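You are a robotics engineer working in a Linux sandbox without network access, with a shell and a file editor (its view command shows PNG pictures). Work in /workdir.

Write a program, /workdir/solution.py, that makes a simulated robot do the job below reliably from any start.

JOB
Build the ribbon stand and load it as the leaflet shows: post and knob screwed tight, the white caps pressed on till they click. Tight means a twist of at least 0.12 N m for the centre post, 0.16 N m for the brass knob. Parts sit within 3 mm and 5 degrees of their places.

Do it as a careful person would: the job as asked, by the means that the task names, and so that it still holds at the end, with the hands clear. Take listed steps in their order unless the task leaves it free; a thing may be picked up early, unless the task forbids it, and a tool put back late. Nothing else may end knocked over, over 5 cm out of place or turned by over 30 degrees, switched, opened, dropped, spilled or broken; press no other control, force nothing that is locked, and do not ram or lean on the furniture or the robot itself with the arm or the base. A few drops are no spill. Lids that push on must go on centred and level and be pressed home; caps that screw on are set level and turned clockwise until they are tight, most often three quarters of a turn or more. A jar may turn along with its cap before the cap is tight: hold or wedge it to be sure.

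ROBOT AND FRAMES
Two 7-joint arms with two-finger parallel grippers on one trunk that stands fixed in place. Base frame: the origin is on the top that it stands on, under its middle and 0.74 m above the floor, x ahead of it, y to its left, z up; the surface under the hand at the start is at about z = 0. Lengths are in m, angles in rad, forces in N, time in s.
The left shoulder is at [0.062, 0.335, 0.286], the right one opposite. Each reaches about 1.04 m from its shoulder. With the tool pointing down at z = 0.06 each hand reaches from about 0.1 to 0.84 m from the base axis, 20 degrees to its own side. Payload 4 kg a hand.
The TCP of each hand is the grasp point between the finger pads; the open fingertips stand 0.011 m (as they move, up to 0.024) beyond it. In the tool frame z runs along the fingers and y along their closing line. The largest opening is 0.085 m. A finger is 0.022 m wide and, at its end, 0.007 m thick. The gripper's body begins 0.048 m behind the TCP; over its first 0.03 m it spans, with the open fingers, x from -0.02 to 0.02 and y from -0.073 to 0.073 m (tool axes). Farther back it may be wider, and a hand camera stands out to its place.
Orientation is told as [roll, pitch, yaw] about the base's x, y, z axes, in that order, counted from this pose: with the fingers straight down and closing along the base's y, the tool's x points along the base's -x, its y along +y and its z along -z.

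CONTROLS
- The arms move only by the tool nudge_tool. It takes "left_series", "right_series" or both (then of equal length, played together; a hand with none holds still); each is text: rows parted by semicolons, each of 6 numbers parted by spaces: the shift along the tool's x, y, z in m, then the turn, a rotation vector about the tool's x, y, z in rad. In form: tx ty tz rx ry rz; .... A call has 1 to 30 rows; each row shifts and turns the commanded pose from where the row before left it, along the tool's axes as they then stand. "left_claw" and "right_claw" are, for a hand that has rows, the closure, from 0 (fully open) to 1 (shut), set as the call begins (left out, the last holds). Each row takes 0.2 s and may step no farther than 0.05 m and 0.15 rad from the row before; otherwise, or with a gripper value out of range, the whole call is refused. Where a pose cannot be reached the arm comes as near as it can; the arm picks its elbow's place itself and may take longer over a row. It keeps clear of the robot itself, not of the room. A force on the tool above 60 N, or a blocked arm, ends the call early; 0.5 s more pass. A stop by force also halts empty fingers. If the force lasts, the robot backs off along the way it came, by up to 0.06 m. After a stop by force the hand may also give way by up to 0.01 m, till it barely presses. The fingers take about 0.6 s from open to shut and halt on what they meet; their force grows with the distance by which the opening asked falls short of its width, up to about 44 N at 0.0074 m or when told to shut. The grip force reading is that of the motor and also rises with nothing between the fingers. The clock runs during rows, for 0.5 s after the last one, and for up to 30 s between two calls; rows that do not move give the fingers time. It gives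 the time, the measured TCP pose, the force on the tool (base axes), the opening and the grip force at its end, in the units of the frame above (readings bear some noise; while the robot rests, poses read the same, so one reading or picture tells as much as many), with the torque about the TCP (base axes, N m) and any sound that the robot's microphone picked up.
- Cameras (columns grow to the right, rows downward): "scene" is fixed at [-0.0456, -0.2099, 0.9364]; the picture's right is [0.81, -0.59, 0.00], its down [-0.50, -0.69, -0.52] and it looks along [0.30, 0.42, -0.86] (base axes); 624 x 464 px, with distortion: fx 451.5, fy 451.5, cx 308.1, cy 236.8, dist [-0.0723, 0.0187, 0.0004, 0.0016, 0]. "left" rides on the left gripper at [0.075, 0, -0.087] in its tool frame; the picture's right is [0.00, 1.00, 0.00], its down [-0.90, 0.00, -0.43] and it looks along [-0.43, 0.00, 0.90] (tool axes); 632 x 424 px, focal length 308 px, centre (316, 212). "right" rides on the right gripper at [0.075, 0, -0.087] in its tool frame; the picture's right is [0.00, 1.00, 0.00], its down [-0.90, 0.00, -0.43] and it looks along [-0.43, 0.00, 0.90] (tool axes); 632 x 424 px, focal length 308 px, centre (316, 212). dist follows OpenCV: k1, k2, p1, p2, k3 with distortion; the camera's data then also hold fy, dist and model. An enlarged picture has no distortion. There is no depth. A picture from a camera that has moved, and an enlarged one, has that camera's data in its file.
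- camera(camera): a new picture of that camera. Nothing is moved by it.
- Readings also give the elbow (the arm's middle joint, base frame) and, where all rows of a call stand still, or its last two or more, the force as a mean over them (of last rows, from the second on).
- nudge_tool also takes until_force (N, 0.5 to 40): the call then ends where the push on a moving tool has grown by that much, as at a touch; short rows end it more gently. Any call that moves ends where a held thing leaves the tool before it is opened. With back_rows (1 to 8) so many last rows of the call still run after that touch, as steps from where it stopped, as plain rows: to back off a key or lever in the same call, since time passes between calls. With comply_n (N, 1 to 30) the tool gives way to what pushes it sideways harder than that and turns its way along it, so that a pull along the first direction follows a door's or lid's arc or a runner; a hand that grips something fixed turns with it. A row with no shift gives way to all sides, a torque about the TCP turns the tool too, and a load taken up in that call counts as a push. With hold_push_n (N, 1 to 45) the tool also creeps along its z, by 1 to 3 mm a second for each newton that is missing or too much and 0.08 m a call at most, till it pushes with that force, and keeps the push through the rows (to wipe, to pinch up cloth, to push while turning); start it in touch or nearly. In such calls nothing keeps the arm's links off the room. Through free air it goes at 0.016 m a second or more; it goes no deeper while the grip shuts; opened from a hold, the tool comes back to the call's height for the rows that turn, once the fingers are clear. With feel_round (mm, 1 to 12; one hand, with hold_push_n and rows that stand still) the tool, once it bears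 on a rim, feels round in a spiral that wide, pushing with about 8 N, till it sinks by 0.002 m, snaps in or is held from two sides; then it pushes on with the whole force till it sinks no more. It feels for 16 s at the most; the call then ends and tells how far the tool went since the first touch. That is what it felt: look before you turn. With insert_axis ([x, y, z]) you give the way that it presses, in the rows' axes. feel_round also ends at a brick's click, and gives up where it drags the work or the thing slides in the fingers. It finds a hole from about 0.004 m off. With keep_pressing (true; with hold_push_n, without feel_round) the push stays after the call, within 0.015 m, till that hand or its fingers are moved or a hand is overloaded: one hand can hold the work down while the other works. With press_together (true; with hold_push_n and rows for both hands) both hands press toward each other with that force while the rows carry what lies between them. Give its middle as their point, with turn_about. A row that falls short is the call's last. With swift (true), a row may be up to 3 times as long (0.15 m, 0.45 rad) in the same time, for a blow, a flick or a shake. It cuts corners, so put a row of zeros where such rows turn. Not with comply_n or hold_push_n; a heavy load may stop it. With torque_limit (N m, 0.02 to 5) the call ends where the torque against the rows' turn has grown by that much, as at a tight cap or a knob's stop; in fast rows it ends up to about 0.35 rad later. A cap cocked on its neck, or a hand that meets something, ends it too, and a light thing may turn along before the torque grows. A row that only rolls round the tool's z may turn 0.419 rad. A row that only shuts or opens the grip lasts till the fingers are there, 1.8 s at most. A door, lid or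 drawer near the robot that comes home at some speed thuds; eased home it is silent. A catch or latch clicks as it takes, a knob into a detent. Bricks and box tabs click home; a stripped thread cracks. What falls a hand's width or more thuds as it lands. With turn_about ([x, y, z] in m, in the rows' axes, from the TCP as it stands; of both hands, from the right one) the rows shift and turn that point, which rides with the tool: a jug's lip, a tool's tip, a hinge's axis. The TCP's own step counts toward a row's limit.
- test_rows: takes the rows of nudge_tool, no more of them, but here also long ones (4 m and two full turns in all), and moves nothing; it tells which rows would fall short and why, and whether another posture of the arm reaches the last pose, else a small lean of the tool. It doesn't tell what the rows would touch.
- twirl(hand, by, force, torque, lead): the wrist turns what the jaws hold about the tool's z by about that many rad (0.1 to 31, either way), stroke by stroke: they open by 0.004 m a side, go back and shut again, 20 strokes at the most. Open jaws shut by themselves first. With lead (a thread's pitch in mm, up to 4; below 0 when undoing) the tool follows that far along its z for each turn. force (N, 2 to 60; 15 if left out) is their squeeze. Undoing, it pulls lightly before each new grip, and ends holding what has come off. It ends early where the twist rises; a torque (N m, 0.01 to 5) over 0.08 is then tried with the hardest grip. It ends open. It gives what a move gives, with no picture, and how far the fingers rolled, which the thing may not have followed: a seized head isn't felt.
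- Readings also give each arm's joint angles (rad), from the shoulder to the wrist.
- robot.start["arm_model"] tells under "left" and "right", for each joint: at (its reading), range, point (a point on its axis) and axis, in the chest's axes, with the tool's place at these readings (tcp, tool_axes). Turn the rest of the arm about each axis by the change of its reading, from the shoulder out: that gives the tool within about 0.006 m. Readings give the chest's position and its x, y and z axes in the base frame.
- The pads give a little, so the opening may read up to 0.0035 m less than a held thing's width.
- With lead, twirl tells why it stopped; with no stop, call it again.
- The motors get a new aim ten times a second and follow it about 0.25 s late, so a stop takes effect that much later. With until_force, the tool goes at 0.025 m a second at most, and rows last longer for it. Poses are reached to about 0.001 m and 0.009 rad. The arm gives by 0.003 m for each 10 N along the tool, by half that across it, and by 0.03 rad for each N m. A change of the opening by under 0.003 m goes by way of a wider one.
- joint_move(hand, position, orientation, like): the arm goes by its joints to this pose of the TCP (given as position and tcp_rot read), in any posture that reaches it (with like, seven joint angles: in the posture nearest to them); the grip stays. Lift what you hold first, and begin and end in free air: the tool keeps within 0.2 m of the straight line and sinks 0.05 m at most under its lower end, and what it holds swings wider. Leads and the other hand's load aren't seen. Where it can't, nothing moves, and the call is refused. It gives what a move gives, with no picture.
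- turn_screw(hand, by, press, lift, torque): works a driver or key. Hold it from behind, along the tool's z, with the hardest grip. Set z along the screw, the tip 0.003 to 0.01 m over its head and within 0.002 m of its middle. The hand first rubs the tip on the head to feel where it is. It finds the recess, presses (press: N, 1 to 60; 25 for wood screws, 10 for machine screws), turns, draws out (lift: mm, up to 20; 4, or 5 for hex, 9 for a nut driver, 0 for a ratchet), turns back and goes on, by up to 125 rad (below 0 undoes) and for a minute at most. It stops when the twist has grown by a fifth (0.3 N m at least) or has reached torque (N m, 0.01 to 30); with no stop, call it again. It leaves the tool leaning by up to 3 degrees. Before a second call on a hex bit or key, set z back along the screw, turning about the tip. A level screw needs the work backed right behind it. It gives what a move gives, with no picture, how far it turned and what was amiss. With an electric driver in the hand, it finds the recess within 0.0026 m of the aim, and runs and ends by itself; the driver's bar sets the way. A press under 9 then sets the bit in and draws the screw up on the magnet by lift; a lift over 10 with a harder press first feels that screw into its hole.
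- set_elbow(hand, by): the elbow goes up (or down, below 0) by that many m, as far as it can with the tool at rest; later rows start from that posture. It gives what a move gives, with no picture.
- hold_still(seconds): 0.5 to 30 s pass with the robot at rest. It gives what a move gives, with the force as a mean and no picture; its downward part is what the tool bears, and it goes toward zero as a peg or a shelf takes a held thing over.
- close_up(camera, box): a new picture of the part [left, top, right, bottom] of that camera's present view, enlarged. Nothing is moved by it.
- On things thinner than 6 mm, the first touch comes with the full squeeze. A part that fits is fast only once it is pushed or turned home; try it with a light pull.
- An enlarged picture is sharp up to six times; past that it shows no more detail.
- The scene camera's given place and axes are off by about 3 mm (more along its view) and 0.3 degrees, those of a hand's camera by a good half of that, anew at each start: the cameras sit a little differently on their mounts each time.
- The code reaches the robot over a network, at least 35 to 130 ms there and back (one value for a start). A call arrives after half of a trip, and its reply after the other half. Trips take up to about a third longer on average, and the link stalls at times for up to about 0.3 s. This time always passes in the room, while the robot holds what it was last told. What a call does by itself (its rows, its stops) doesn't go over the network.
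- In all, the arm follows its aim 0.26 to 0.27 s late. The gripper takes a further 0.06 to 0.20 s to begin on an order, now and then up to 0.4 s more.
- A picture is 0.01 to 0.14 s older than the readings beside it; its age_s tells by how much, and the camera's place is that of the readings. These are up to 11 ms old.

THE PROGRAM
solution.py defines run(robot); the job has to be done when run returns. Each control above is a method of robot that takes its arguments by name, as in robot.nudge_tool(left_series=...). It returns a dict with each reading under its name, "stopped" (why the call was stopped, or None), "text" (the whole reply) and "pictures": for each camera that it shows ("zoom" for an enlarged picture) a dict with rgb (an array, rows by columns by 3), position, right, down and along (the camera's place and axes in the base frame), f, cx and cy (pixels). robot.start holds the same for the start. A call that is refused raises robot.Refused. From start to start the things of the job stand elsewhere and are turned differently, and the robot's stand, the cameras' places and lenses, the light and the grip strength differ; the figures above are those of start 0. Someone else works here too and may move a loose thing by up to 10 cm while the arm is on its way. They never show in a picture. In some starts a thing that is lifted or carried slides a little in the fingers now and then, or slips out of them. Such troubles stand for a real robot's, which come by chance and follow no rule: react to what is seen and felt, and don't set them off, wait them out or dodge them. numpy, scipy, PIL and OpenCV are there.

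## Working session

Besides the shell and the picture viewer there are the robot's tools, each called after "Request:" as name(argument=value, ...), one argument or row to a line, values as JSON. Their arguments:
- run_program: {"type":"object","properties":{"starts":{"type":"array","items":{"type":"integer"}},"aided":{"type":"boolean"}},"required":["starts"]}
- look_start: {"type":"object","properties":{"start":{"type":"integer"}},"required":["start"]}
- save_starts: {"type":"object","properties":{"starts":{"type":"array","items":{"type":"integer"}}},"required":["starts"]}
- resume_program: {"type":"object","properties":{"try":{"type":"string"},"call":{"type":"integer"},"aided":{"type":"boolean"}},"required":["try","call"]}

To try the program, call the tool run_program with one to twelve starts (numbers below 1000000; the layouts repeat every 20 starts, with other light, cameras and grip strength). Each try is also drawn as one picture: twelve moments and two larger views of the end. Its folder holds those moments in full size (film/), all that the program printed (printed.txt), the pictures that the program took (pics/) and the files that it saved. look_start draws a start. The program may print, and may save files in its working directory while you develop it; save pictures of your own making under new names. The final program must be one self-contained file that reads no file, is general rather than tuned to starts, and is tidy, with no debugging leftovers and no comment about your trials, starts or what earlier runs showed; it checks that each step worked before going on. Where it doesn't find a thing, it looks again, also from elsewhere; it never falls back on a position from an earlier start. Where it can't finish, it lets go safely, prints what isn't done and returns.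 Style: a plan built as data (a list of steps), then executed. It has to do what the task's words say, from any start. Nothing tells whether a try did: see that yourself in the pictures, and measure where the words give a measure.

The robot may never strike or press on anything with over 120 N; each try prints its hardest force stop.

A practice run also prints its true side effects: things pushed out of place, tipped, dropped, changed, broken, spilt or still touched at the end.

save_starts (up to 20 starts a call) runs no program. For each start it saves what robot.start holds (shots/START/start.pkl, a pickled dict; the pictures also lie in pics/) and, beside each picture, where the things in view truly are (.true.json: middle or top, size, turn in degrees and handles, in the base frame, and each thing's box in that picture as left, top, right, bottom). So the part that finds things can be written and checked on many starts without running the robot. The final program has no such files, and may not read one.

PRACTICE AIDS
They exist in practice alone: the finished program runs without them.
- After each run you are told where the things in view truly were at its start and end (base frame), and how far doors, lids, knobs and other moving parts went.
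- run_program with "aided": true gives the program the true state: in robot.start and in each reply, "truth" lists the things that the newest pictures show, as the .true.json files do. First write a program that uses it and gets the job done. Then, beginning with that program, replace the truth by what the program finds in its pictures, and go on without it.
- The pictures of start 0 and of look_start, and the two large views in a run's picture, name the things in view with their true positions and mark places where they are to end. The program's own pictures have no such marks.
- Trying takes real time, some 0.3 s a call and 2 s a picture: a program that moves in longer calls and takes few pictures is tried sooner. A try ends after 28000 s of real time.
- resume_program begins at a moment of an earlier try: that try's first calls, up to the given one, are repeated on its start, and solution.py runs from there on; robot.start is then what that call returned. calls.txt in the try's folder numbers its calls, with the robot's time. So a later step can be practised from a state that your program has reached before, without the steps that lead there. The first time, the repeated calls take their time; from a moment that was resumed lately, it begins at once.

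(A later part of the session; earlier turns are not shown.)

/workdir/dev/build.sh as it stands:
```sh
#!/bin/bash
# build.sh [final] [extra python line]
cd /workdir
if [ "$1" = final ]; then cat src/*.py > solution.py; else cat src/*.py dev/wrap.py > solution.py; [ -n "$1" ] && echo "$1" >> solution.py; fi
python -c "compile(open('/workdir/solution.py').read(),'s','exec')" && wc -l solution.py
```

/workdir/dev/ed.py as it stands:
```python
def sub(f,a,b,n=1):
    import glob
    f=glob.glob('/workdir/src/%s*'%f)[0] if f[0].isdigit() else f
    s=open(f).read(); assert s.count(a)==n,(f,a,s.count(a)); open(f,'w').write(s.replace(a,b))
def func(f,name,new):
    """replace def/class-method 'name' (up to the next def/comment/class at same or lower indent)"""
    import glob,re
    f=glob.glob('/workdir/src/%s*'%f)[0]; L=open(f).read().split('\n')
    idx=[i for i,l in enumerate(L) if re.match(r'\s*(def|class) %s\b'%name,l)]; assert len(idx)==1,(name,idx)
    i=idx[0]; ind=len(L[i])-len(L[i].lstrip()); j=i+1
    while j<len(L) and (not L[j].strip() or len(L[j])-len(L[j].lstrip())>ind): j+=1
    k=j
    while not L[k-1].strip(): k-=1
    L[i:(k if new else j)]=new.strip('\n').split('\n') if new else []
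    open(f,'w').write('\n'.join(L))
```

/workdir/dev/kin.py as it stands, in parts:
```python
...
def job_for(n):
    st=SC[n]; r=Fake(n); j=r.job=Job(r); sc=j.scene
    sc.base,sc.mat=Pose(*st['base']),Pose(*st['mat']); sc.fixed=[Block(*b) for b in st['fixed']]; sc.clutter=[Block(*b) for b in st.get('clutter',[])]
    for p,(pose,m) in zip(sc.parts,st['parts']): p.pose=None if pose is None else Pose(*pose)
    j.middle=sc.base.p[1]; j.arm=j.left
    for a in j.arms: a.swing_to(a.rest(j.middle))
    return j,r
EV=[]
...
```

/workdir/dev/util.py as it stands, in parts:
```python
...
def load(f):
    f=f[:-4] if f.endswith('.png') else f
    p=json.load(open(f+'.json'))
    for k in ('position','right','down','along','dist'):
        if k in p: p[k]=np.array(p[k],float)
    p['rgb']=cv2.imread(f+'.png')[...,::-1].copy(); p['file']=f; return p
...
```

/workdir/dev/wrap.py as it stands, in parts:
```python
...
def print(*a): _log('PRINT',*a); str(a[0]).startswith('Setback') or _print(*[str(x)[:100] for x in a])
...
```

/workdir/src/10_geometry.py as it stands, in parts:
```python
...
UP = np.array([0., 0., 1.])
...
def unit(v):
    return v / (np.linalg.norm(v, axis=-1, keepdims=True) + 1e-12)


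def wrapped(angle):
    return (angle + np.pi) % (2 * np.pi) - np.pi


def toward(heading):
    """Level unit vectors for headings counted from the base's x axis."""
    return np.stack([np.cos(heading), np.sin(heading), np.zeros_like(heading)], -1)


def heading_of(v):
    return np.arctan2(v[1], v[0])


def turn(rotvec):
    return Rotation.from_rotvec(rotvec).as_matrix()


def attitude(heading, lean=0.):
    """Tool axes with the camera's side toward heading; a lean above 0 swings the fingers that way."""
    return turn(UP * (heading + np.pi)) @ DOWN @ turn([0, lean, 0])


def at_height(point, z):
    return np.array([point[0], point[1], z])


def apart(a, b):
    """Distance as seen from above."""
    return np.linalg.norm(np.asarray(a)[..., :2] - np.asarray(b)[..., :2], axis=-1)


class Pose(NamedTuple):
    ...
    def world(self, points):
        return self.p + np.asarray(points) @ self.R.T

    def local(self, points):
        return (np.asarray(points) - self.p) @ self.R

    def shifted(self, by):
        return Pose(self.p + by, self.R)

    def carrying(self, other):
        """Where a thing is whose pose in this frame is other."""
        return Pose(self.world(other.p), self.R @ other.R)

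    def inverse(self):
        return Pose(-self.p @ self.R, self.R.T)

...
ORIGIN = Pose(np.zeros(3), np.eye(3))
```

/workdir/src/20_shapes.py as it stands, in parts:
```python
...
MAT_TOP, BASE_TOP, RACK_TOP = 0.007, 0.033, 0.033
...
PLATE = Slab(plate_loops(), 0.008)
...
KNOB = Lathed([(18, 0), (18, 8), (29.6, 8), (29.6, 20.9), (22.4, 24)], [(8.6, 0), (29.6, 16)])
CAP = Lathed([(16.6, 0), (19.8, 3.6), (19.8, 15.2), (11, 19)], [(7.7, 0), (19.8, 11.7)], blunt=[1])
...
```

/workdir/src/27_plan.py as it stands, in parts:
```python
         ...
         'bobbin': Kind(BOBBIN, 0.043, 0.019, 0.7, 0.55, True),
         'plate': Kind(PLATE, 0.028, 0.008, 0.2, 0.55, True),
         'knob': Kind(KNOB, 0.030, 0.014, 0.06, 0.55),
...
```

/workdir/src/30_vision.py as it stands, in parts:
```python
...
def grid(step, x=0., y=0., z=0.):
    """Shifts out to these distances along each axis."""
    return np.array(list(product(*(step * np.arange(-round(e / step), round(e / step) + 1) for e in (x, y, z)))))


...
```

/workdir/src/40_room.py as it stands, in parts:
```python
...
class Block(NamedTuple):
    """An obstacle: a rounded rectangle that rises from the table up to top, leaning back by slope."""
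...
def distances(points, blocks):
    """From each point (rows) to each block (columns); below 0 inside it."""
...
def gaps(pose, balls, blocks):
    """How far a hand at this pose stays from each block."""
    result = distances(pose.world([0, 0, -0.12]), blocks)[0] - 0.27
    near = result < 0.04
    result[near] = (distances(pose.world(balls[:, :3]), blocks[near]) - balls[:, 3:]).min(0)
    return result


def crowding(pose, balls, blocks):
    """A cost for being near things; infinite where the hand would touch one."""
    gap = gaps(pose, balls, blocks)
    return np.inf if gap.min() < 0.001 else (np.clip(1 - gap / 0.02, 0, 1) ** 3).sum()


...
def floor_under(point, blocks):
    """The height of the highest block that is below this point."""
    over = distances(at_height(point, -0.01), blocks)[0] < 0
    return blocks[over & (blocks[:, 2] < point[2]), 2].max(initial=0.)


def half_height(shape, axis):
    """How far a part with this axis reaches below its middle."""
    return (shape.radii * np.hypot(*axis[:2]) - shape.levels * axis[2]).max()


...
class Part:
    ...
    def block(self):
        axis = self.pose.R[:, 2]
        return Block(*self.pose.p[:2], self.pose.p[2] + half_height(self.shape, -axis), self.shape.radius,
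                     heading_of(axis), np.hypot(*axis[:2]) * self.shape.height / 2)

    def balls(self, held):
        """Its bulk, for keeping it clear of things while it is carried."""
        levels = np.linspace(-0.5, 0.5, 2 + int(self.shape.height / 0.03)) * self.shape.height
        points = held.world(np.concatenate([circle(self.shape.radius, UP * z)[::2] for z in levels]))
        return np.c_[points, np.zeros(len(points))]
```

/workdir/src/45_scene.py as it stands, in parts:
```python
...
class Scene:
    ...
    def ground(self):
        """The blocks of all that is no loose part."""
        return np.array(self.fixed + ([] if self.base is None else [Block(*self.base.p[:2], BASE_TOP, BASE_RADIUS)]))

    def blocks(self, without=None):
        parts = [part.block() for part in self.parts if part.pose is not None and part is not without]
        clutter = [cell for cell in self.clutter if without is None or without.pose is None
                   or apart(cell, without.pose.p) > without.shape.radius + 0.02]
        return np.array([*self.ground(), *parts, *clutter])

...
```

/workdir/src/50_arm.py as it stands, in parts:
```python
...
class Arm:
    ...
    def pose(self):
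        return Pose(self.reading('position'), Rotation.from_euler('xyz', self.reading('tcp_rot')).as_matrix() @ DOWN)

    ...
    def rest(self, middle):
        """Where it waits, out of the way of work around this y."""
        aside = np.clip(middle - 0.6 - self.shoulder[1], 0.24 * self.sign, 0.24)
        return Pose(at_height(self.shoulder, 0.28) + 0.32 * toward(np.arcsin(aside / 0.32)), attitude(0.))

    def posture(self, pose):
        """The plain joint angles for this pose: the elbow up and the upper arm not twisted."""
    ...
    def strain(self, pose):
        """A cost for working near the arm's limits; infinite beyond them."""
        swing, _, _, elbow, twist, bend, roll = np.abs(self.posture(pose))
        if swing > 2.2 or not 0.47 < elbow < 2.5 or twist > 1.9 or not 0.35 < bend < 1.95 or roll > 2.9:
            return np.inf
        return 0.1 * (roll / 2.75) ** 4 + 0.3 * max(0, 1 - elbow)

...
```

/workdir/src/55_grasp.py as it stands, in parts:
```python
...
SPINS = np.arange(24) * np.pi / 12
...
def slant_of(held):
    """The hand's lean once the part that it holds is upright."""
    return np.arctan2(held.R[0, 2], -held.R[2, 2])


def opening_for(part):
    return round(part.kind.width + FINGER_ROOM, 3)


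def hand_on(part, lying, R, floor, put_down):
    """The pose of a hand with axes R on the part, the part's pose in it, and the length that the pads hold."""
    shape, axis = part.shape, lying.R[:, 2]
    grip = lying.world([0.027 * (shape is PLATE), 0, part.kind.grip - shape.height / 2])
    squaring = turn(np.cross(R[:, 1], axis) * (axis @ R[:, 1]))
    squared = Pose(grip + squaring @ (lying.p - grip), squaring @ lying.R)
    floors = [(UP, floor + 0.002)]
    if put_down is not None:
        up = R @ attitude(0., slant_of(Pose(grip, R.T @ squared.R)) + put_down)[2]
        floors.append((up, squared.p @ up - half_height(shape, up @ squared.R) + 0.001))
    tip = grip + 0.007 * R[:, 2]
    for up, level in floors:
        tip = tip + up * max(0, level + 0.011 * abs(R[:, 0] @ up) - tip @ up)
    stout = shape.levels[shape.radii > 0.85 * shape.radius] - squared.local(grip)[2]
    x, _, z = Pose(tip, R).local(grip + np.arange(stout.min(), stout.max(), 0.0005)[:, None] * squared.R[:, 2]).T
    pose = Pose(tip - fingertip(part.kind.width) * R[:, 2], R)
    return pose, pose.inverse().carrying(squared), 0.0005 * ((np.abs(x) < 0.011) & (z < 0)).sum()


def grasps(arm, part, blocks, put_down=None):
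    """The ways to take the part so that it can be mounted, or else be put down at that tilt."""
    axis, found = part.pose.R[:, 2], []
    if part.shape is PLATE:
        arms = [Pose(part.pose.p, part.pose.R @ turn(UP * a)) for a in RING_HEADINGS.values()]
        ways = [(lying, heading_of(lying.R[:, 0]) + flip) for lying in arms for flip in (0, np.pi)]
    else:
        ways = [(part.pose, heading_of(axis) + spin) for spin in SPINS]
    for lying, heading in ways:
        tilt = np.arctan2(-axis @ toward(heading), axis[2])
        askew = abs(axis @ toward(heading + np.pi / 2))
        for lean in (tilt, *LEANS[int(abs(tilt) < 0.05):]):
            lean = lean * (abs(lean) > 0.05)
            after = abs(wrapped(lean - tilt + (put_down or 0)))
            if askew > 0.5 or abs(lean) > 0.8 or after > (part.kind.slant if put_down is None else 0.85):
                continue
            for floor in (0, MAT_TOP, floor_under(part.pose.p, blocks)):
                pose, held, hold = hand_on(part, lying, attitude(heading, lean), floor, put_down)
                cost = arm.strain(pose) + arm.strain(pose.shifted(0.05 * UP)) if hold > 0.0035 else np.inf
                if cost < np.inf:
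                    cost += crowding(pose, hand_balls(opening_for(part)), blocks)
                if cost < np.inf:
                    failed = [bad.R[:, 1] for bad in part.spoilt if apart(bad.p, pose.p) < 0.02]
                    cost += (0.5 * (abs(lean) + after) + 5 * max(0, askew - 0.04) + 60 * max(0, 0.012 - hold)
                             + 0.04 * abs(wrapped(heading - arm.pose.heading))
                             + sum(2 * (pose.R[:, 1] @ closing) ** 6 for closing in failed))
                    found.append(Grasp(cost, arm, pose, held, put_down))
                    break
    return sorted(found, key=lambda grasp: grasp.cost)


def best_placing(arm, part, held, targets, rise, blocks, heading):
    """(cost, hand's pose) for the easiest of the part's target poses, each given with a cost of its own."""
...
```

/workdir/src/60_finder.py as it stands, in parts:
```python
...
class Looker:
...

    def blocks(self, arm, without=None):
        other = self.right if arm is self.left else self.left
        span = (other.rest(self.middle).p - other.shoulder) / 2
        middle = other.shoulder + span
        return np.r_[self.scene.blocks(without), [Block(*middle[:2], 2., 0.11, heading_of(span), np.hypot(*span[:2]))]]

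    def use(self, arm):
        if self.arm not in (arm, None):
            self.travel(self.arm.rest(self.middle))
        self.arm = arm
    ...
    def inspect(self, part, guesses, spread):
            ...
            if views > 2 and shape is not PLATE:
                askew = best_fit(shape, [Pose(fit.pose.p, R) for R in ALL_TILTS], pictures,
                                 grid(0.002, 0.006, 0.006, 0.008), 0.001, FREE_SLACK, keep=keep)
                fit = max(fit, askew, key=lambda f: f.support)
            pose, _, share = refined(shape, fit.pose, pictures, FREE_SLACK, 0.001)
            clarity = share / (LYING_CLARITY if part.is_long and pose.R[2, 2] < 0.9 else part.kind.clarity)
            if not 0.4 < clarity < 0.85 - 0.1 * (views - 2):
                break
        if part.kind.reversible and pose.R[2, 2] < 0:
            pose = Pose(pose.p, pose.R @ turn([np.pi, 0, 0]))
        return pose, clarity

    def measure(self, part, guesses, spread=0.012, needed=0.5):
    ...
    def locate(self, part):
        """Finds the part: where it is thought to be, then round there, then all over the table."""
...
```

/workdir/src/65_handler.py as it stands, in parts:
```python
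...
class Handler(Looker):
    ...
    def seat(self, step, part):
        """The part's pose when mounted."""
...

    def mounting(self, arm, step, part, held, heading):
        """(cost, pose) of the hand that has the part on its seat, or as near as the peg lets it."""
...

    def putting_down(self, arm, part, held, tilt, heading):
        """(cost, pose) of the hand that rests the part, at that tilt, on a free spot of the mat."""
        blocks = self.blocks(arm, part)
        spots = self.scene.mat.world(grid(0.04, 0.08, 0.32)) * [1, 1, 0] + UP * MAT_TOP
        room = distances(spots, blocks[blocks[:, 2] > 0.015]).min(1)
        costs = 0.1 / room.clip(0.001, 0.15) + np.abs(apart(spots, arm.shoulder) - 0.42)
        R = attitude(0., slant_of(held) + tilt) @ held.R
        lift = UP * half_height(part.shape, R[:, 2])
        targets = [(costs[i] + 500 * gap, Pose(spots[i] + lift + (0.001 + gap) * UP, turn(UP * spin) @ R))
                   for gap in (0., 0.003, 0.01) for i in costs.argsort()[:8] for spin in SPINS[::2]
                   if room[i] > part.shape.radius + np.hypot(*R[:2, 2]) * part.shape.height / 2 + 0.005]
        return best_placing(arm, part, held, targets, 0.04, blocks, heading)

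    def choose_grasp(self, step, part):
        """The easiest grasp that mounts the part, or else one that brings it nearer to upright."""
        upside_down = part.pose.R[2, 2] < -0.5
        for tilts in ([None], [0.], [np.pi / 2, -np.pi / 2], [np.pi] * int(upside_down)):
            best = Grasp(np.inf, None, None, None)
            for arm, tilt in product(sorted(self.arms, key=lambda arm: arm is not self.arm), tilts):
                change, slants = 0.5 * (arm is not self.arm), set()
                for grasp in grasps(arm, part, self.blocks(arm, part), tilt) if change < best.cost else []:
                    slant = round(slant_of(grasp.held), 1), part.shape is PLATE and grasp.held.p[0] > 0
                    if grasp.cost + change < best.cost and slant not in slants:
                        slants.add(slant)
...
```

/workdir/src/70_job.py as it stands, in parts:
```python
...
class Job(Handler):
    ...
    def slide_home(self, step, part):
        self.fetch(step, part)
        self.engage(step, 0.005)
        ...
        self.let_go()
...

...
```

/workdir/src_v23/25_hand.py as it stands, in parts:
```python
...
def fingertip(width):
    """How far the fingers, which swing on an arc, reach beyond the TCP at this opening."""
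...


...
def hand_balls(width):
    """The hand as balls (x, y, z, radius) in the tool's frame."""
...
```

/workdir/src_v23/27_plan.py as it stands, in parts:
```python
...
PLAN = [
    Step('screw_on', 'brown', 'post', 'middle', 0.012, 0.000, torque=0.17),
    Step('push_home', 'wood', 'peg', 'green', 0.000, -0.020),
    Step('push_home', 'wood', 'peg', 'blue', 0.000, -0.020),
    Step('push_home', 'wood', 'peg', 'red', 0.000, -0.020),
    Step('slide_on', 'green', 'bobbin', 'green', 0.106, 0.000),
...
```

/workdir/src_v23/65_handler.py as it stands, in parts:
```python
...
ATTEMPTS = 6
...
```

```bash
cd /workdir; cat > tmp/a.py <<'E'
FUZZ=1
exec(open('/workdir/dev/kin.py').read())
for n in (10,16,19):
    j,r=job_for(n)
    for p in j.scene.parts[-4:]: print(n,p.name,p.pose.p,p.pose.R[:,2].round(2),'to shoulder %.3f'%apart(p.pose.p,j.left.shoulder),'leaflet %.3f'%distances(p.pose.p,[j.scene.fixed[8]]).item())
j,r=job_for(15)
for st,p in zip(PLAN[:13],j.scene.parts): p.pose=j.seat(st,p); p.mounted=True
p=j.scene.parts[13]
for arm in j.arms:
  for g in grasps(arm,p,j.blocks(arm,p))[:6]: print(arm.side,round(g.cost,2),g.pose.p,round(g.pose.heading,2),round(g.pose.lean,2),g.held.p,j.mounting(arm,PLAN[13],p,g.held,g.pose.heading)[0])
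print(p.pose.p,j.scene.fixed[-1])
E
python tmp/a.py
```

```text
10 brass knob [0.3007 0.2529 0.0189] [0.15 0.14 0.98] to shoulder 0.252 leaflet 0.180
10 white cap [0.4287 0.3768 0.0095] [0. 0. 1.] to shoulder 0.371 leaflet 0.105
10 white cap [0.1269 0.2473 0.0095] [0. 0. 1.] to shoulder 0.106 leaflet 0.348
10 white cap [0.1302 0.2643 0.0095] [0. 0. 1.] to shoulder 0.096 leaflet 0.345
16 brass knob [0.439  0.2746 0.0208] [ 0.22 -0.01 -0.97] to shoulder 0.383 leaflet 0.094
16 white cap [0.4474 0.6461 0.0095] [0. 0. 1.] to shoulder 0.500 leaflet 0.183
16 white cap [0.4926 0.5951 0.0095] [0. 0. 1.] to shoulder 0.507 leaflet 0.119
16 white cap [0.1862 0.3163 0.0095] [0. 0. 1.] to shoulder 0.127 leaflet 0.341
19 brass knob [0.2463 0.0344 0.0176] [0.15 0.11 0.98] to shoulder 0.349 leaflet 0.302
19 white cap [0.4973 0.2762 0.0069] [-0.01 -0.01 -1.  ] to shoulder 0.441 leaflet 0.037
19 white cap [0.5141 0.345  0.0085] [-0.71  0.7   0.03] to shoulder 0.454 leaflet 0.019
19 white cap [0.1373 0.5363 0.0095] [-0.02 -0.05  1.  ] to shoulder 0.220 leaflet 0.395
[0.2753 0.3294 0.0256] Block(x=np.float64(0.2752847947156959), y=np.float64(0.32942853955314944), top=0.023, radius=0.035, heading=0.0, half_x=0.0, half_y=0.0, slope=0.0)
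```

```bash
cd /workdir; cat > tmp/e.py <<'E'
exec(open('/workdir/dev/ed.py').read())
func('60','blocks','''
    def blocks(self, arm, without=None):
        """All that is in this arm's way, including the other arm's resting hand and forearm."""
        other = self.right if arm is self.left else self.left
        hand = other.rest(self.middle).p
        span = (hand - other.shoulder) / 2
        return np.r_[self.scene.blocks(arm and without),
                     [Block(*hand[:2], 2., 0.11), Block(*(hand - span)[:2], 2., 0.05, heading_of(span), apart(span, UP))]]
''')
sub('60','arm and without','without')
sub('60','''        return np.r_[self.scene.blocks(without),
                     [Block(*hand[:2], 2., 0.11), Block(*(hand - span)[:2], 2., 0.05, heading_of(span), apart(span, UP))]]
''','''        forearm = Block(*(hand - span)[:2], 2., 0.05, heading_of(span), np.hypot(*span[:2]))
        return np.r_[self.scene.blocks(without), [Block(*hand[:2], 2., 0.11), forearm]]
''')
sub('27',"0.008, 0.2, 0.55","0.008, 0.1, 0.55")
E
python tmp/e.py; python dev/kin.py 8 9 10 15 16 0 1 2>&1 | uniq -c | cut -c1-200 | tail -50; python - <<'E'
import json,glob,numpy as np
for s in range(20):
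    T={}
    for f in glob.glob('/workdir/shots/%d/pics/*.true.json'%s):
        d=json.load(open(f)); d=d if isinstance(d,list) else d.get('things',d)
        for t in d:
            if 'centre' in t: T[t['name'],tuple(t['centre'])]=t
    print(s,[(n[:14],c,round(float(np.hypot(c[0]-0.062,abs(c[1])-0.335)),3)) for n,c in T if np.hypot(c[0]-0.062,abs(c[1])-0.335)<0.15])
E
```

```text
      1 8 sim 883 calls 531 cpu 13 ['put plate']
      1 9 sim 923 calls 568 cpu 14 ['put plate', 'put knob', 'put knob']
     11 Setback: the hands cannot get at the white cap.
      1 FAIL the white cap could not be mounted
      1 10 sim 953 calls 563 cpu 29 ['put plate', 'PUSH white cap', 'PUSH white cap', 'PUSH white cap', 'PUSH white cap', 'PUSH white cap', 'PUSH white cap', 'PUSH white cap', 'PUSH white cap', 'PUSH 
      1 15 sim 849 calls 518 cpu 14 []
     10 Setback: the hands cannot get at the white cap.
      1 FAIL the white cap could not be mounted
      1 16 sim 1016 calls 618 cpu 36 ['put knob', 'put knob', 'PUSH white cap', 'PUSH white cap', 'PUSH white cap', 'PUSH white cap', 'PUSH white cap', 'PUSH white cap', 'PUSH white cap', 'PUSH white 
      1    LIMIT [ 1.22  1.14  0.    0.   -0.    2.   -0.95]
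      1 0 sim 872 calls 534 cpu 15 ['put knob']
      1 1 sim 854 calls 524 cpu 14 []
0 []
1 [('tape roll', (0.175, 0.293, 0.017), 0.121)]
2 [('twine bobbin', (0.205, -0.314, 0.02), 0.145), ('twine bobbin', (0.133, -0.26, 0.013), 0.103)]
3 []
4 [('ribbon spool', (0.081, -0.23, 0.013), 0.107), ('ribbon spool', (0.193, -0.329, 0.02), 0.131)]
5 [('twine bobbin', (0.206, -0.362, 0.02), 0.147)]
6 [('peg cap', (0.13, 0.405, 0.01), 0.098)]
7 []
8 []
9 [('peg cap', (0.108, 0.243, 0.01), 0.103)]
10 [('ribbon spool', (0.139, -0.272, 0.019), 0.099)]
11 [('peg cap', (0.104, 0.245, 0.01), 0.099)]
12 [('peg cap', (0.137, 0.422, 0.01), 0.115)]
13 [('ribbon spool', (0.182, -0.367, 0.018), 0.124), ('twine bobbin', (0.182, -0.291, 0.017), 0.128)]
14 [('peg cap', (0.138, 0.379, 0.01), 0.088)]
15 []
16 [('peg cap', (0.182, 0.312, 0.01), 0.122)]
17 [('peg cap', (0.153, 0.343, 0.01), 0.091)]
18 []
19 [('tape roll', (0.171, 0.322, 0.016), 0.11)]
```

```bash
cd /workdir; cat > tmp/a.py <<'E'
FUZZ=1
exec(open('/workdir/dev/kin.py').read())
j,r=job_for(16)
for st,p in zip(PLAN[:15],j.scene.parts): p.pose=j.seat(st,p); p.mounted=True
for p in j.scene.parts[15:]:
    g=j.choose_grasp(PLAN[15],p); print(p.pose.p,g and (g.arm.side,g.cost,g.put_down))
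for p in j.scene.parts[15:]: p.pose=None
p=j.scene.parts[15]
for x in np.arange(0.22,-0.05,-0.02):
    row=''
    for y in np.arange(0.535,0.13,-0.02):
        if np.hypot(x-0.062,y-0.335)<0.066: row+='  . '; continue
        p.pose=Pose(np.array([x,y,0.0095+0.007*(x>0.195)]),np.eye(3)); g=j.choose_grasp(PLAN[15],p)
        row+=' ---' if g is None else ' %s%s%d'%(g.arm.side[0],' ' if g.put_down is None else 'p',round(abs(g.pose.lean)*10))
    print('%5.2f'%x,row)
E
python tmp/a.py
```

```text
[0.4474 0.6461 0.0095] ('left', np.float64(1.3178363353687335), None)
[0.4926 0.5951 0.0095] ('left', np.float64(1.0150869053884672), None)
[0.1862 0.3163 0.0095] None
 0.22  l 2 l 2 l 4 l 4 l 4 l 4 l 4 l 4 l 4 l 5 l 5 --- --- --- --- --- rp8 r 4 l 4 r 0 r 0
 0.20  l 4 l 4 l 4 l 4 l 4 l 4 l 4 l 4 l 4 l 5 l 5 lp8 lp8 r 2 r 4 r 4 r 4 l 4 l 4 r 0 r 0
 0.18  l 2 l 2 l 2 l 4 l 4 l 4 l 5 l 5 l 5 --- --- --- r 0 r 0 r 2 r 2 r 0 r 2 l 2 l 2 l 2
 0.16  l 2 l 2 l 4 l 4 l 4 l 4 l 5 l 5 l 5 l 5 l 5 r 4 r 2 r 2 r 0 r 0 r 0 r 0 r 0 l 2 l 2
 0.14  l 2 l 2 l 4 l 4 l 4 l 5 l 5 l 5 l 5 lp6 lp6 lp8 r 4 l 5 l 5 r 0 r 0 r 0 r 0 r 0 l 2
 0.12  l 2 l 4 l 4 l 4 l 5 l 5 l 5 lp6 lp8  .   .   .  rp8 r 4 l 5 l 5 r 0 r 0 r 0 r 0 l 2
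 0.10  l 2 l 4 l 4 l 4 l 5 l 5 l 5 lp6  .   .   .   .   .  r 5 r 4 l 5 r 0 r 0 r 0 r 0 l 2
 0.08  l 2 l 4 l 4 l 4 l 5 l 5 lp6  .   .   .   .   .   .   .  r 5 l 5 r 0 r 0 r 0 r 0 l 2
 0.06  l 2 l 4 l 4 l 4 l 5 l 5 lp6  .   .   .   .   .   .   .  lp6 l 5 l 5 r 0 r 0 r 0 r 0
 0.04  l 2 l 4 l 4 l 4 l 5 l 5 lp6  .   .   .   .   .   .   .  r 5 r 4 r 0 r 0 r 0 r 0 r 0
 0.02  l 2 l 4 l 4 l 4 l 5 l 5 l 5 lp6  .   .   .   .   .  r 5 r 4 r 2 r 0 r 0 r 0 r 0 r 0
 0.00  l 2 l 4 l 4 l 4 l 5 l 5 l 5 lp6 ---  .   .   .  r 5 r 4 l 5 r 0 r 0 r 0 r 0 r 0 r 0
-0.02  l 2 l 2 l 4 l 4 l 4 l 5 l 5 l 5 r 4 r 4 r 4 r 4 r 4 r 2 r 2 r 0 r 0 r 0 r 0 r 0 r 0
-0.04  l 2 l 2 l 4 l 4 l 4 l 5 l 5 l 5 r 2 r 2 r 4 r 2 r 2 l 5 r 0 r 0 r 0 r 0 r 0 l 2 r 0
```

```bash
cd /workdir; cat > tmp/e.py <<'E'
exec(open('/workdir/dev/ed.py').read())
sub('55','def hand_on(part, lying, R, floor, put_down):','def hand_on(part, lying, R, floor, aside, put_down):')
sub('55','    tip = grip + 0.007 * R[:, 2]\n','    tip = grip + R @ [aside, 0, 0.007]\n')
sub('55','''            for floor in (0, MAT_TOP, floor_under(part.pose.p, blocks)):
                pose, held, hold = hand_on(part, lying, attitude(heading, lean), floor, put_down)
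''','''            for aside, floor in product((0., 0.005, -0.005), floors):
                pose, held, hold = hand_on(part, lying, attitude(heading, lean), floor, aside, put_down)
''')
sub('55','''    axis, found = part.pose.R[:, 2], []
''','''    axis, found = part.pose.R[:, 2], []
    floors = sorted({0., MAT_TOP, floor_under(part.pose.p, blocks)})
''')
sub('55','+ 0.04 * abs(wrapped(heading - arm.pose.heading))\n','+ 0.04 * abs(wrapped(heading - arm.pose.heading)) + 60 * abs(aside)\n')
E
python tmp/e.py; python dev/kin.py 10 16 19 0 2>&1 | uniq -c | cut -c1-200 | tail -50; cat > dev/fuzz.py <<'E'
FUZZ=1
exec(open('/workdir/dev/kin.py').read())
import io,contextlib,collections
rng=np.random.default_rng(int(sys.argv[1])); res=collections.Counter(); t0=time.time()
while time.time()-t0<float(sys.argv[2]):
    n=rng.choice([0,2,3,5,8,9,13,15,18,19]); j,r=job_for(n); i=rng.choice([0,0,1,3,4,5,6,9,11,13,14,14,15,17]); r.step=PLAN[i]
    for st,p in zip(PLAN[:i],j.scene.parts): p.pose=j.seat(st,p); p.mounted=True
    p=j.scene.parts[i]; src=p.pose.p
    for q in j.scene.parts[i+1:]:
        if q.name==p.name: q.name+='x'
    for _ in range(200):
        u=rng.uniform(); pl=src*(1-u)+j.scene.base.p*u+rng.normal(size=3)*0.05
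        tilt=0 if p.shape is PLATE else np.pi/2 if p.is_long else rng.choice([0,np.pi/2,np.pi/2]+[np.pi]*(not p.is_roll)+[0.97]*(p.shape is KNOB))
        R=turn(toward(rng.uniform(0,6.28))*tilt)@turn(UP*rng.uniform(0,6.28)); fl=floor_under(at_height(pl,0.02),j.scene.ground())
        p.pose=Pose(at_height(pl,fl+half_height(p.shape,R[:,2])),R); B=j.scene.blocks(p); g=gaps(p.pose,p.balls(ORIGIN),B[B[:,2]>fl+0.001]).min()
        if 0<g<(0.004 if sys.argv[3]=='tight' else 1): break
    else: continue
    pose=p.pose; EV.clear(); out=io.StringIO(); ATTEMPTS=5
    try:
        with contextlib.redirect_stdout(out): j.locate(p); getattr(j,r.step.how)(r.step,p)
        res[p.kind.shape is CAP and 'cap' or r.step.kind,'ok']+=1; res['push']+=any('PUSH' in e for e in EV)
    except Mishap as m:
        res[r.step.kind,'FAIL']+=1; print(n,p.name,pose.p.round(3),pose.R[:,2].round(2),'now',p.pose and p.pose.p.round(3),'base %.3f'%apart(pose.p,j.scene.base.p),str(m)[:40],[e[:4] for e in EV],flush=True)
print(sorted(res.items(),key=str))
E
(python dev/fuzz.py 1 200 any > tmp/f1.txt 2>&1 &) ; python dev/fuzz.py 2 200 tight; sleep 15; cat tmp/f1.txt
```

```text
      1 10 sim 921 calls 553 cpu 14 ['put plate', 'put cap']
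      1 16 sim 975 calls 588 cpu 16 ['put knob', 'put knob', 'put cap']
      1 19 sim 1042 calls 612 cpu 20 ['put cap', 'put cap', 'put cap', 'put cap', 'put cap']
      1    LIMIT [ 1.22  1.14  0.    0.   -0.    2.   -0.95]
      1 0 sim 872 calls 534 cpu 20 ['put knob']
18 wood peg [0.374 0.575 0.013] [0.33 0.94 0.  ] now [0.374 0.575 0.013] base 0.331 the hands cannot get at the wood peg ['PUSH']
3 brown post [0.323 0.056 0.018] [-0.96 -0.27  0.  ] now [0.323 0.056 0.018] base 0.107 the hands cannot get at the brown post ['PUSH']
0 wood peg [0.327 0.385 0.013] [-0.99 -0.17  0.  ] now [0.327 0.385 0.013] base 0.135 the hands cannot get at the wood peg ['PUSH']
15 blue tape [ 0.266 -0.129  0.031] [-0.48 -0.88  0.  ] now [ 0.251 -0.271  0.031] base 0.185 the blue tape could not be stood upright ['PUSH', 'put ', 'put ', 'put ', 'put ']
0 brass knob [0.222 0.301 0.019] [-0.  0. -1.] now [0.222 0.301 0.019] base 0.105 the hands cannot get at the brass knob ['PUSH']
18 brown post [0.382 0.326 0.018] [-0.74  0.68  0.  ] now [0.382 0.326 0.018] base 0.102 the hands cannot get at the brown post ['PUSH']
0 brass knob [0.267 0.352 0.021] [ 0.82 -0.08  0.57] now [0.222 0.315 0.021] base 0.112 the hands cannot get at the brass knob ['PUSH', 'PUSH', 'PUSH']
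5 brown post [0.371 0.181 0.018] [ 0.15 -0.99  0.  ] now [0.371 0.181 0.018] base 0.238 the hands cannot get at the brown post ['PUSH']
8 wood peg [0.386 0.259 0.013] [0.99 0.17 0.  ] now [ 0.412 -0.008  0.013] base 0.129 the wood peg could not be stood upright ['put ', 'put ', 'put ', 'put ', 'put ']
18 brown post [0.445 0.371 0.018] [-0.96 -0.28  0.  ] now [0.445 0.371 0.018] base 0.178 the hands cannot get at the brown post ['PUSH']
0 white cap [0.124 0.304 0.01 ] [ 0. -0. -1.] now [0.124 0.304 0.01 ] base 0.198 the hands cannot get at the white cap ['PUSH']
13 brown post [0.435 0.075 0.018] [0.9  0.44 0.  ] now [0.435 0.075 0.018] base 0.173 the hands cannot get at the brown post ['PUSH']
15 brown post [0.415 0.173 0.018] [1.   0.09 0.  ] now [ 0.291 -0.271  0.06 ] base 0.159 the brown post could not be stood uprigh ['PUSH', 'PUSH', 'PUSH', 'put ', 'put ']
[('push', 13), (('bobbin', 'ok'), 3), (('cap', 'FAIL'), 1), (('cap', 'ok'), 14), (('knob', 'FAIL'), 2), (('knob', 'ok'), 11), (('peg', 'FAIL'), 3), (('peg', 'ok'), 13), (('plate', 'ok'), 7), (('post', 'FAIL'), 6), (('post', 'ok'), 16), (('spool', 'ok'), 18), (('tape', 'FAIL'), 1), (('tape', 'ok'), 18)]
2 brown post [0.443 0.079 0.018] [-0.67 -0.75  0.  ] now [0.443 0.079 0.018] base 0.182 the hands cannot get at the brown post ['PUSH']
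19 wood peg [0.356 0.424 0.013] [-0.77  0.64  0.  ] now [0.351 0.394 0.013] base 0.179 the wood peg could not be stood upright ['PUSH', 'PUSH', 'PUSH', 'PUSH', 'PUSH']
3 blue tape [ 0.198 -0.091  0.031] [ 0.13 -0.99 -0.  ] now [ 0.198 -0.091  0.031] base 0.123 the hands cannot get at the blue tape ['PUSH']
19 brown post [0.446 0.374 0.018] [0.87 0.5  0.  ] now [0.446 0.374 0.018] base 0.180 the hands cannot get at the brown post ['PUSH']
9 brown post [0.366 0.338 0.018] [0.08 1.   0.  ] now [0.373 0.427 0.018] base 0.195 the hands cannot get at the brown post ['PUSH', 'PUSH', 'PUSH', 'PUSH']
0 wood peg [0.376 0.615 0.013] [ 0.05 -1.    0.  ] now [0.38  0.525 0.013] base 0.369 the hands cannot get at the wood peg ['PUSH', 'PUSH', 'PUSH', 'PUSH']
9 green bobbin [ 0.129 -0.116  0.022] [ 0.57  0.82 -0.  ] now [ 0.129 -0.116  0.022] base 0.324 there is no free way for the hand []
5 brown post [0.465 0.15  0.018] [-0.09  1.   -0.  ] now [0.465 0.15  0.018] base 0.250 the hands cannot get at the brown post ['PUSH']
5 wood peg [0.332 0.162 0.013] [0.47 0.88 0.  ] now [0.346 0.189 0.013] base 0.213 the hands cannot get at the wood peg ['PUSH', 'PUSH']
[('push', 6), (('bobbin', 'FAIL'), 1), (('bobbin', 'ok'), 12), (('cap', 'ok'), 17), (('knob', 'ok'), 19), (('peg', 'FAIL'), 3), (('peg', 'ok'), 6), (('plate', 'ok'), 7), (('post', 'FAIL'), 4), (('post', 'ok'), 16), (('spool', 'ok'), 23), (('tape', 'FAIL'), 1), (('tape', 'ok'), 24)]
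```

```bash
cd /workdir; cat > tmp/e.py <<'E'
exec(open('/workdir/dev/ed.py').read())
func('55','hand_on','''
def hand_on(part, lying, R, height, aside, floor, put_down):
    """The pose of a hand with axes R on the part, the part's pose in it, and the length that the pads hold.

    It grips at that height above the part's foot, that far aside along the tool's x, and stays above the floor.
    """
    shape, axis = part.shape, lying.R[:, 2]
    grip = lying.world([0.027 * (shape is PLATE), 0, height - shape.height / 2])
    squaring = turn(np.cross(R[:, 1], axis) * (axis @ R[:, 1]))
    squared = Pose(grip + squaring @ (lying.p - grip), squaring @ lying.R)
    floors = [(UP, floor + 0.002)]
    if put_down is not None:
        up = R @ attitude(0., slant_of(Pose(grip, R.T @ squared.R)) + put_down)[2]
        floors.append((up, squared.p @ up - half_height(shape, up @ squared.R) + 0.001))
    tip = grip + R @ [aside, 0, 0.007]
    for up, level in floors:
        tip = tip + up * max(0, level + 0.011 * abs(R[:, 0] @ up) - tip @ up)
    stout = shape.levels[shape.radii > 0.85 * shape.radius] - squared.local(grip)[2]
    x, _, z = Pose(tip, R).local(grip + np.arange(stout.min(), stout.max(), 0.0005)[:, None] * squared.R[:, 2]).T
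    pose = Pose(tip - fingertip(part.kind.width) * R[:, 2], R)
    return pose, pose.inverse().carrying(squared), 0.0005 * ((np.abs(x) < 0.011) & (z < 0)).sum()
''')
sub('55','''    floors = sorted({0., MAT_TOP, floor_under(part.pose.p, blocks)})
''','''    floors = sorted({0., MAT_TOP, floor_under(part.pose.p, blocks)})
    if part.is_long and abs(axis[2]) < 0.5:
        places = [(height, 0.) for height in (part.kind.grip, 0.075, 0.05, 0.095, 0.03, 0.01)]
    else:
        places = [(part.kind.grip, aside) for aside in (0., 0.005, -0.005)]
''')
sub('55','''            for aside, floor in product((0., 0.005, -0.005), floors):
                pose, held, hold = hand_on(part, lying, attitude(heading, lean), floor, aside, put_down)
''','''            for (height, aside), floor in product(places, floors):
                pose, held, hold = hand_on(part, lying, attitude(heading, lean), height, aside, floor, put_down)
''')
func('65','putting_down','''
    def putting_down(self, arm, part, held, tilt, heading):
        """(cost, pose) of the hand that rests the part, at that tilt, on a free spot of the mat."""
        blocks, R = self.blocks(arm, part), attitude(0., slant_of(held) + tilt) @ held.R
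        spots = self.scene.mat.world(grid(0.04, 0.08, 0.32)) * [1, 1, 0] + UP * MAT_TOP
        room = distances(spots, blocks[blocks[:, 2] > 0.015]).min(1)
        costs = 0.1 / room.clip(0.001, 0.15) + np.abs(apart(spots, arm.shoulder) - 0.42)

        def handy(lying):
            """Whether a hand could take it from there, leaning toward its foot if it is on its side."""
            hands = (Pose(lying.p + 0.03 * UP, attitude(heading_of(lying.R[:, 2]) + flip, lean))
                     for flip, lean in ((0., -0.785), (np.pi, 0.785)))
            return abs(R[2, 2]) > 0.9 or any(
                arm.strain(hand) < np.inf and crowding(hand, hand_balls(opening_for(part)), blocks) < np.inf
                for hand in hands)

        places = [(costs[i], Pose(spots[i] + UP * half_height(part.shape, R[:, 2]), turn(UP * spin) @ R))
                  for i in costs.argsort()[:8] for spin in SPINS[::2]
                  if room[i] > part.shape.radius + np.hypot(*R[:2, 2]) * part.shape.height / 2 + 0.005]
        targets = [(cost + 500 * gap, lying.shifted((0.001 + gap) * UP))
                   for cost, lying in places if handy(lying) for gap in (0., 0.003, 0.01)]
        return best_placing(arm, part, held, targets, 0.04, blocks, heading)
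''')
sub('40','''                     heading_of(axis), np.hypot(*axis[:2]) * self.shape.height / 2)''','''                     heading_of(axis), max(0., np.hypot(*axis[:2]) * (self.shape.height - self.shape.radius) / 2))''')
sub('dev/fuzz.py','ATTEMPTS=5','ATTEMPTS=8')
E
python tmp/e.py; (python dev/fuzz.py 1 240 any > tmp/f1.txt 2>&1 &) ; python dev/fuzz.py 2 240 tight; sleep 15; cat tmp/f1.txt
```

```text
18 wood peg [0.374 0.575 0.013] [0.33 0.94 0.  ] now [0.374 0.575 0.013] base 0.331 the hands cannot get at the wood peg ['PUSH']
0 wood peg [0.327 0.385 0.013] [-0.99 -0.17  0.  ] now [0.327 0.385 0.013] base 0.135 the hands cannot get at the wood peg ['PUSH']
13 pink spool [ 0.241 -0.451  0.027] [-0.97 -0.25  0.  ] now [ 0.292 -0.288  0.034] base 0.408 the pink spool could not be stood uprigh ['put ', 'put ', 'put ', 'put ', 'put ', 'put ', 'put ', 'put ']
19 brown post [0.382 0.333 0.018] [-0.93  0.37  0.  ] now [0.336 0.367 0.018] base 0.107 the brown post could not be stood uprigh ['PUSH', 'PUSH', 'PUSH', 'PUSH', 'PUSH', 'PUSH', 'PUSH', 'PUSH']
0 wood peg [0.48  0.525 0.006] [-0.02  1.   -0.  ] now [0.48  0.525 0.006] base 0.321 the hands cannot get at the wood peg ['PUSH']
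8 wood peg [0.318 0.366 0.013] [0.91 0.41 0.  ] now [0.318 0.366 0.013] base 0.216 the hands cannot get at the wood peg ['PUSH']
9 brown post [0.38  0.233 0.018] [ 0.88 -0.47  0.  ] now [0.38  0.233 0.018] base 0.106 the hands cannot get at the brown post ['PUSH']
3 wood peg [0.372 0.25  0.013] [-0.22  0.98  0.  ] now [0.372 0.25  0.013] base 0.306 the hands cannot get at the wood peg ['PUSH']
9 white cap [0.46  0.399 0.017] [0.74 0.68 0.  ] now [0.46  0.399 0.017] base 0.288 the hands cannot get at the white cap ['PUSH']
15 brown plate [0.299 0.213 0.011] [0. 0. 1.] now [0.299 0.213 0.011] base 0.164 there is no free way for the hand []
9 white cap [0.379 0.357 0.017] [-0.24  0.97  0.  ] now [0.379 0.357 0.017] base 0.217 the hands cannot get at the white cap ['PUSH']
15 teal tape [ 0.278 -0.431  0.024] [ 0.66 -0.75  0.  ] now [ 0.278 -0.431  0.024] base 0.482 the hands cannot get at the teal tape ['PUSH']
[('push', 13), (('bobbin', 'ok'), 8), (('cap', 'FAIL'), 2), (('cap', 'ok'), 18), (('knob', 'ok'), 25), (('peg', 'FAIL'), 5), (('peg', 'ok'), 18), (('plate', 'FAIL'), 1), (('plate', 'ok'), 8), (('post', 'FAIL'), 2), (('post', 'ok'), 25), (('spool', 'FAIL'), 1), (('spool', 'ok'), 20), (('tape', 'FAIL'), 1), (('tape', 'ok'), 23)]
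3 blue tape [ 0.198 -0.091  0.031] [ 0.13 -0.99 -0.  ] now [ 0.198 -0.091  0.031] base 0.123 the hands cannot get at the blue tape ['PUSH']
19 brown post [0.446 0.374 0.018] [0.87 0.5  0.  ] now [0.446 0.374 0.018] base 0.180 the hands cannot get at the brown post ['PUSH']
9 brown post [0.366 0.338 0.018] [0.08 1.   0.  ] now [0.373 0.427 0.018] base 0.195 the hands cannot get at the brown post ['PUSH', 'PUSH', 'PUSH', 'PUSH']
9 green bobbin [ 0.129 -0.116  0.022] [ 0.57  0.82 -0.  ] now [ 0.129 -0.116  0.022] base 0.324 there is no free way for the hand []
5 brown post [0.465 0.15  0.018] [-0.09  1.   -0.  ] now [0.465 0.15  0.018] base 0.250 the hands cannot get at the brown post ['PUSH']
[('push', 4), (('bobbin', 'FAIL'), 1), (('bobbin', 'ok'), 15), (('cap', 'ok'), 23), (('knob', 'ok'), 34), (('peg', 'ok'), 15), (('plate', 'ok'), 11), (('post', 'FAIL'), 3), (('post', 'ok'), 25), (('spool', 'ok'), 34), (('tape', 'FAIL'), 1), (('tape', 'ok'), 32)]
```

```bash
cd /workdir; cat > tmp/a.py <<'E'
FUZZ=1
exec(open('/workdir/dev/kin.py').read())
import traceback
def case(n,i,p0,ax):
    j,r=job_for(n); r.step=PLAN[i]
    for st,p in zip(PLAN[:i],j.scene.parts): p.pose=j.seat(st,p); p.mounted=True
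    p=j.scene.parts[i]; ax=unit(np.array(ax,float)); p.pose=Pose(np.array(p0),turn(unit(np.cross(UP,ax))*np.arccos(ax[2])))
    return j,r,p
j,r,p=case(9,4,[0.129,-0.116,0.022],[0.57,0.82,0])
g=j.choose_grasp(r.step,p); print(g.arm.side,g.pose.p,g.pose.heading,g.pose.lean,g.put_down,g.arm.posture(g.pose))
try: j.locate(p); j.slide_home(r.step,p)
except Mishap: print(traceback.format_exc()[-700:]); print(j.arm.posture(j.arm.pose))
j,r,p=case(13,9,[0.292,-0.288,0.034],[0,1,0])
for t in (None,0.):
    G=grasps(j.right,p,j.blocks(j.right,p),t)+grasps(j.left,p,j.blocks(j.left,p),t); print(t,[(g.arm.side,round(g.cost,2),round(g.pose.lean,2),j.putting_down(g.arm,p,g.held,0.,0)[0]) for g in G[:4]])
E
python tmp/a.py
```

```text
left [ 0.1406 -0.1042  0.0327] 3.8431449945978926 0.7850000000000001 0.0 [ 0.8693  0.863   0.      2.0746 -1.3707  0.8055  2.8568]
None []
0.0 [('right', np.float64(3.14), np.float64(-0.79), inf), ('right', np.float64(3.18), np.float64(-0.79), inf), ('left', np.float64(2.06), np.float64(0.79), np.float64(1.2194890389414015)), ('left', np.float64(3.15), np.float64(-0.79), np.float64(1.2148874309931688))]
```

```bash
cd /workdir; cat > tmp/e.py <<'E'
exec(open('/workdir/dev/ed.py').read())
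sub('55','''        ways = [(part.pose, heading_of(axis) + spin) for spin in SPINS]
    for lying, heading in ways:
''','''        ends_up = [part.pose, part.pose.overturned()][:1 + part.kind.reversible]
        ways = [(lying, heading_of(axis) + spin) for lying in ends_up for spin in SPINS]
    for lying, heading in ways:
        axis = lying.R[:, 2]
''')
sub('10','''    def carrying(''','''    def overturned(self):
        return Pose(self.p, self.R * [1, -1, -1])

    def carrying(''')
sub('60','''        if part.kind.reversible and pose.R[2, 2] < 0:
            pose = Pose(pose.p, pose.R @ turn([np.pi, 0, 0]))
        return pose, clarity
''','''        return pose.overturned() if part.kind.reversible and pose.R[2, 2] < 0 else pose, clarity
''')
sub('65','costs.argsort()[:8]','costs.argsort()[:12]')
E
python tmp/e.py; python dev/undef.py | grep -v "unused local"; python dev/kin.py 3 19; dev/build.sh
```

```text
unused globals {'run'}
unused methods set()
long lines []
3 sim 801 calls 519 cpu 17 []
19 sim 1042 calls 612 cpu 20 ['put cap', 'put cap', 'put cap', 'put cap', 'put cap']
1778 solution.py
```

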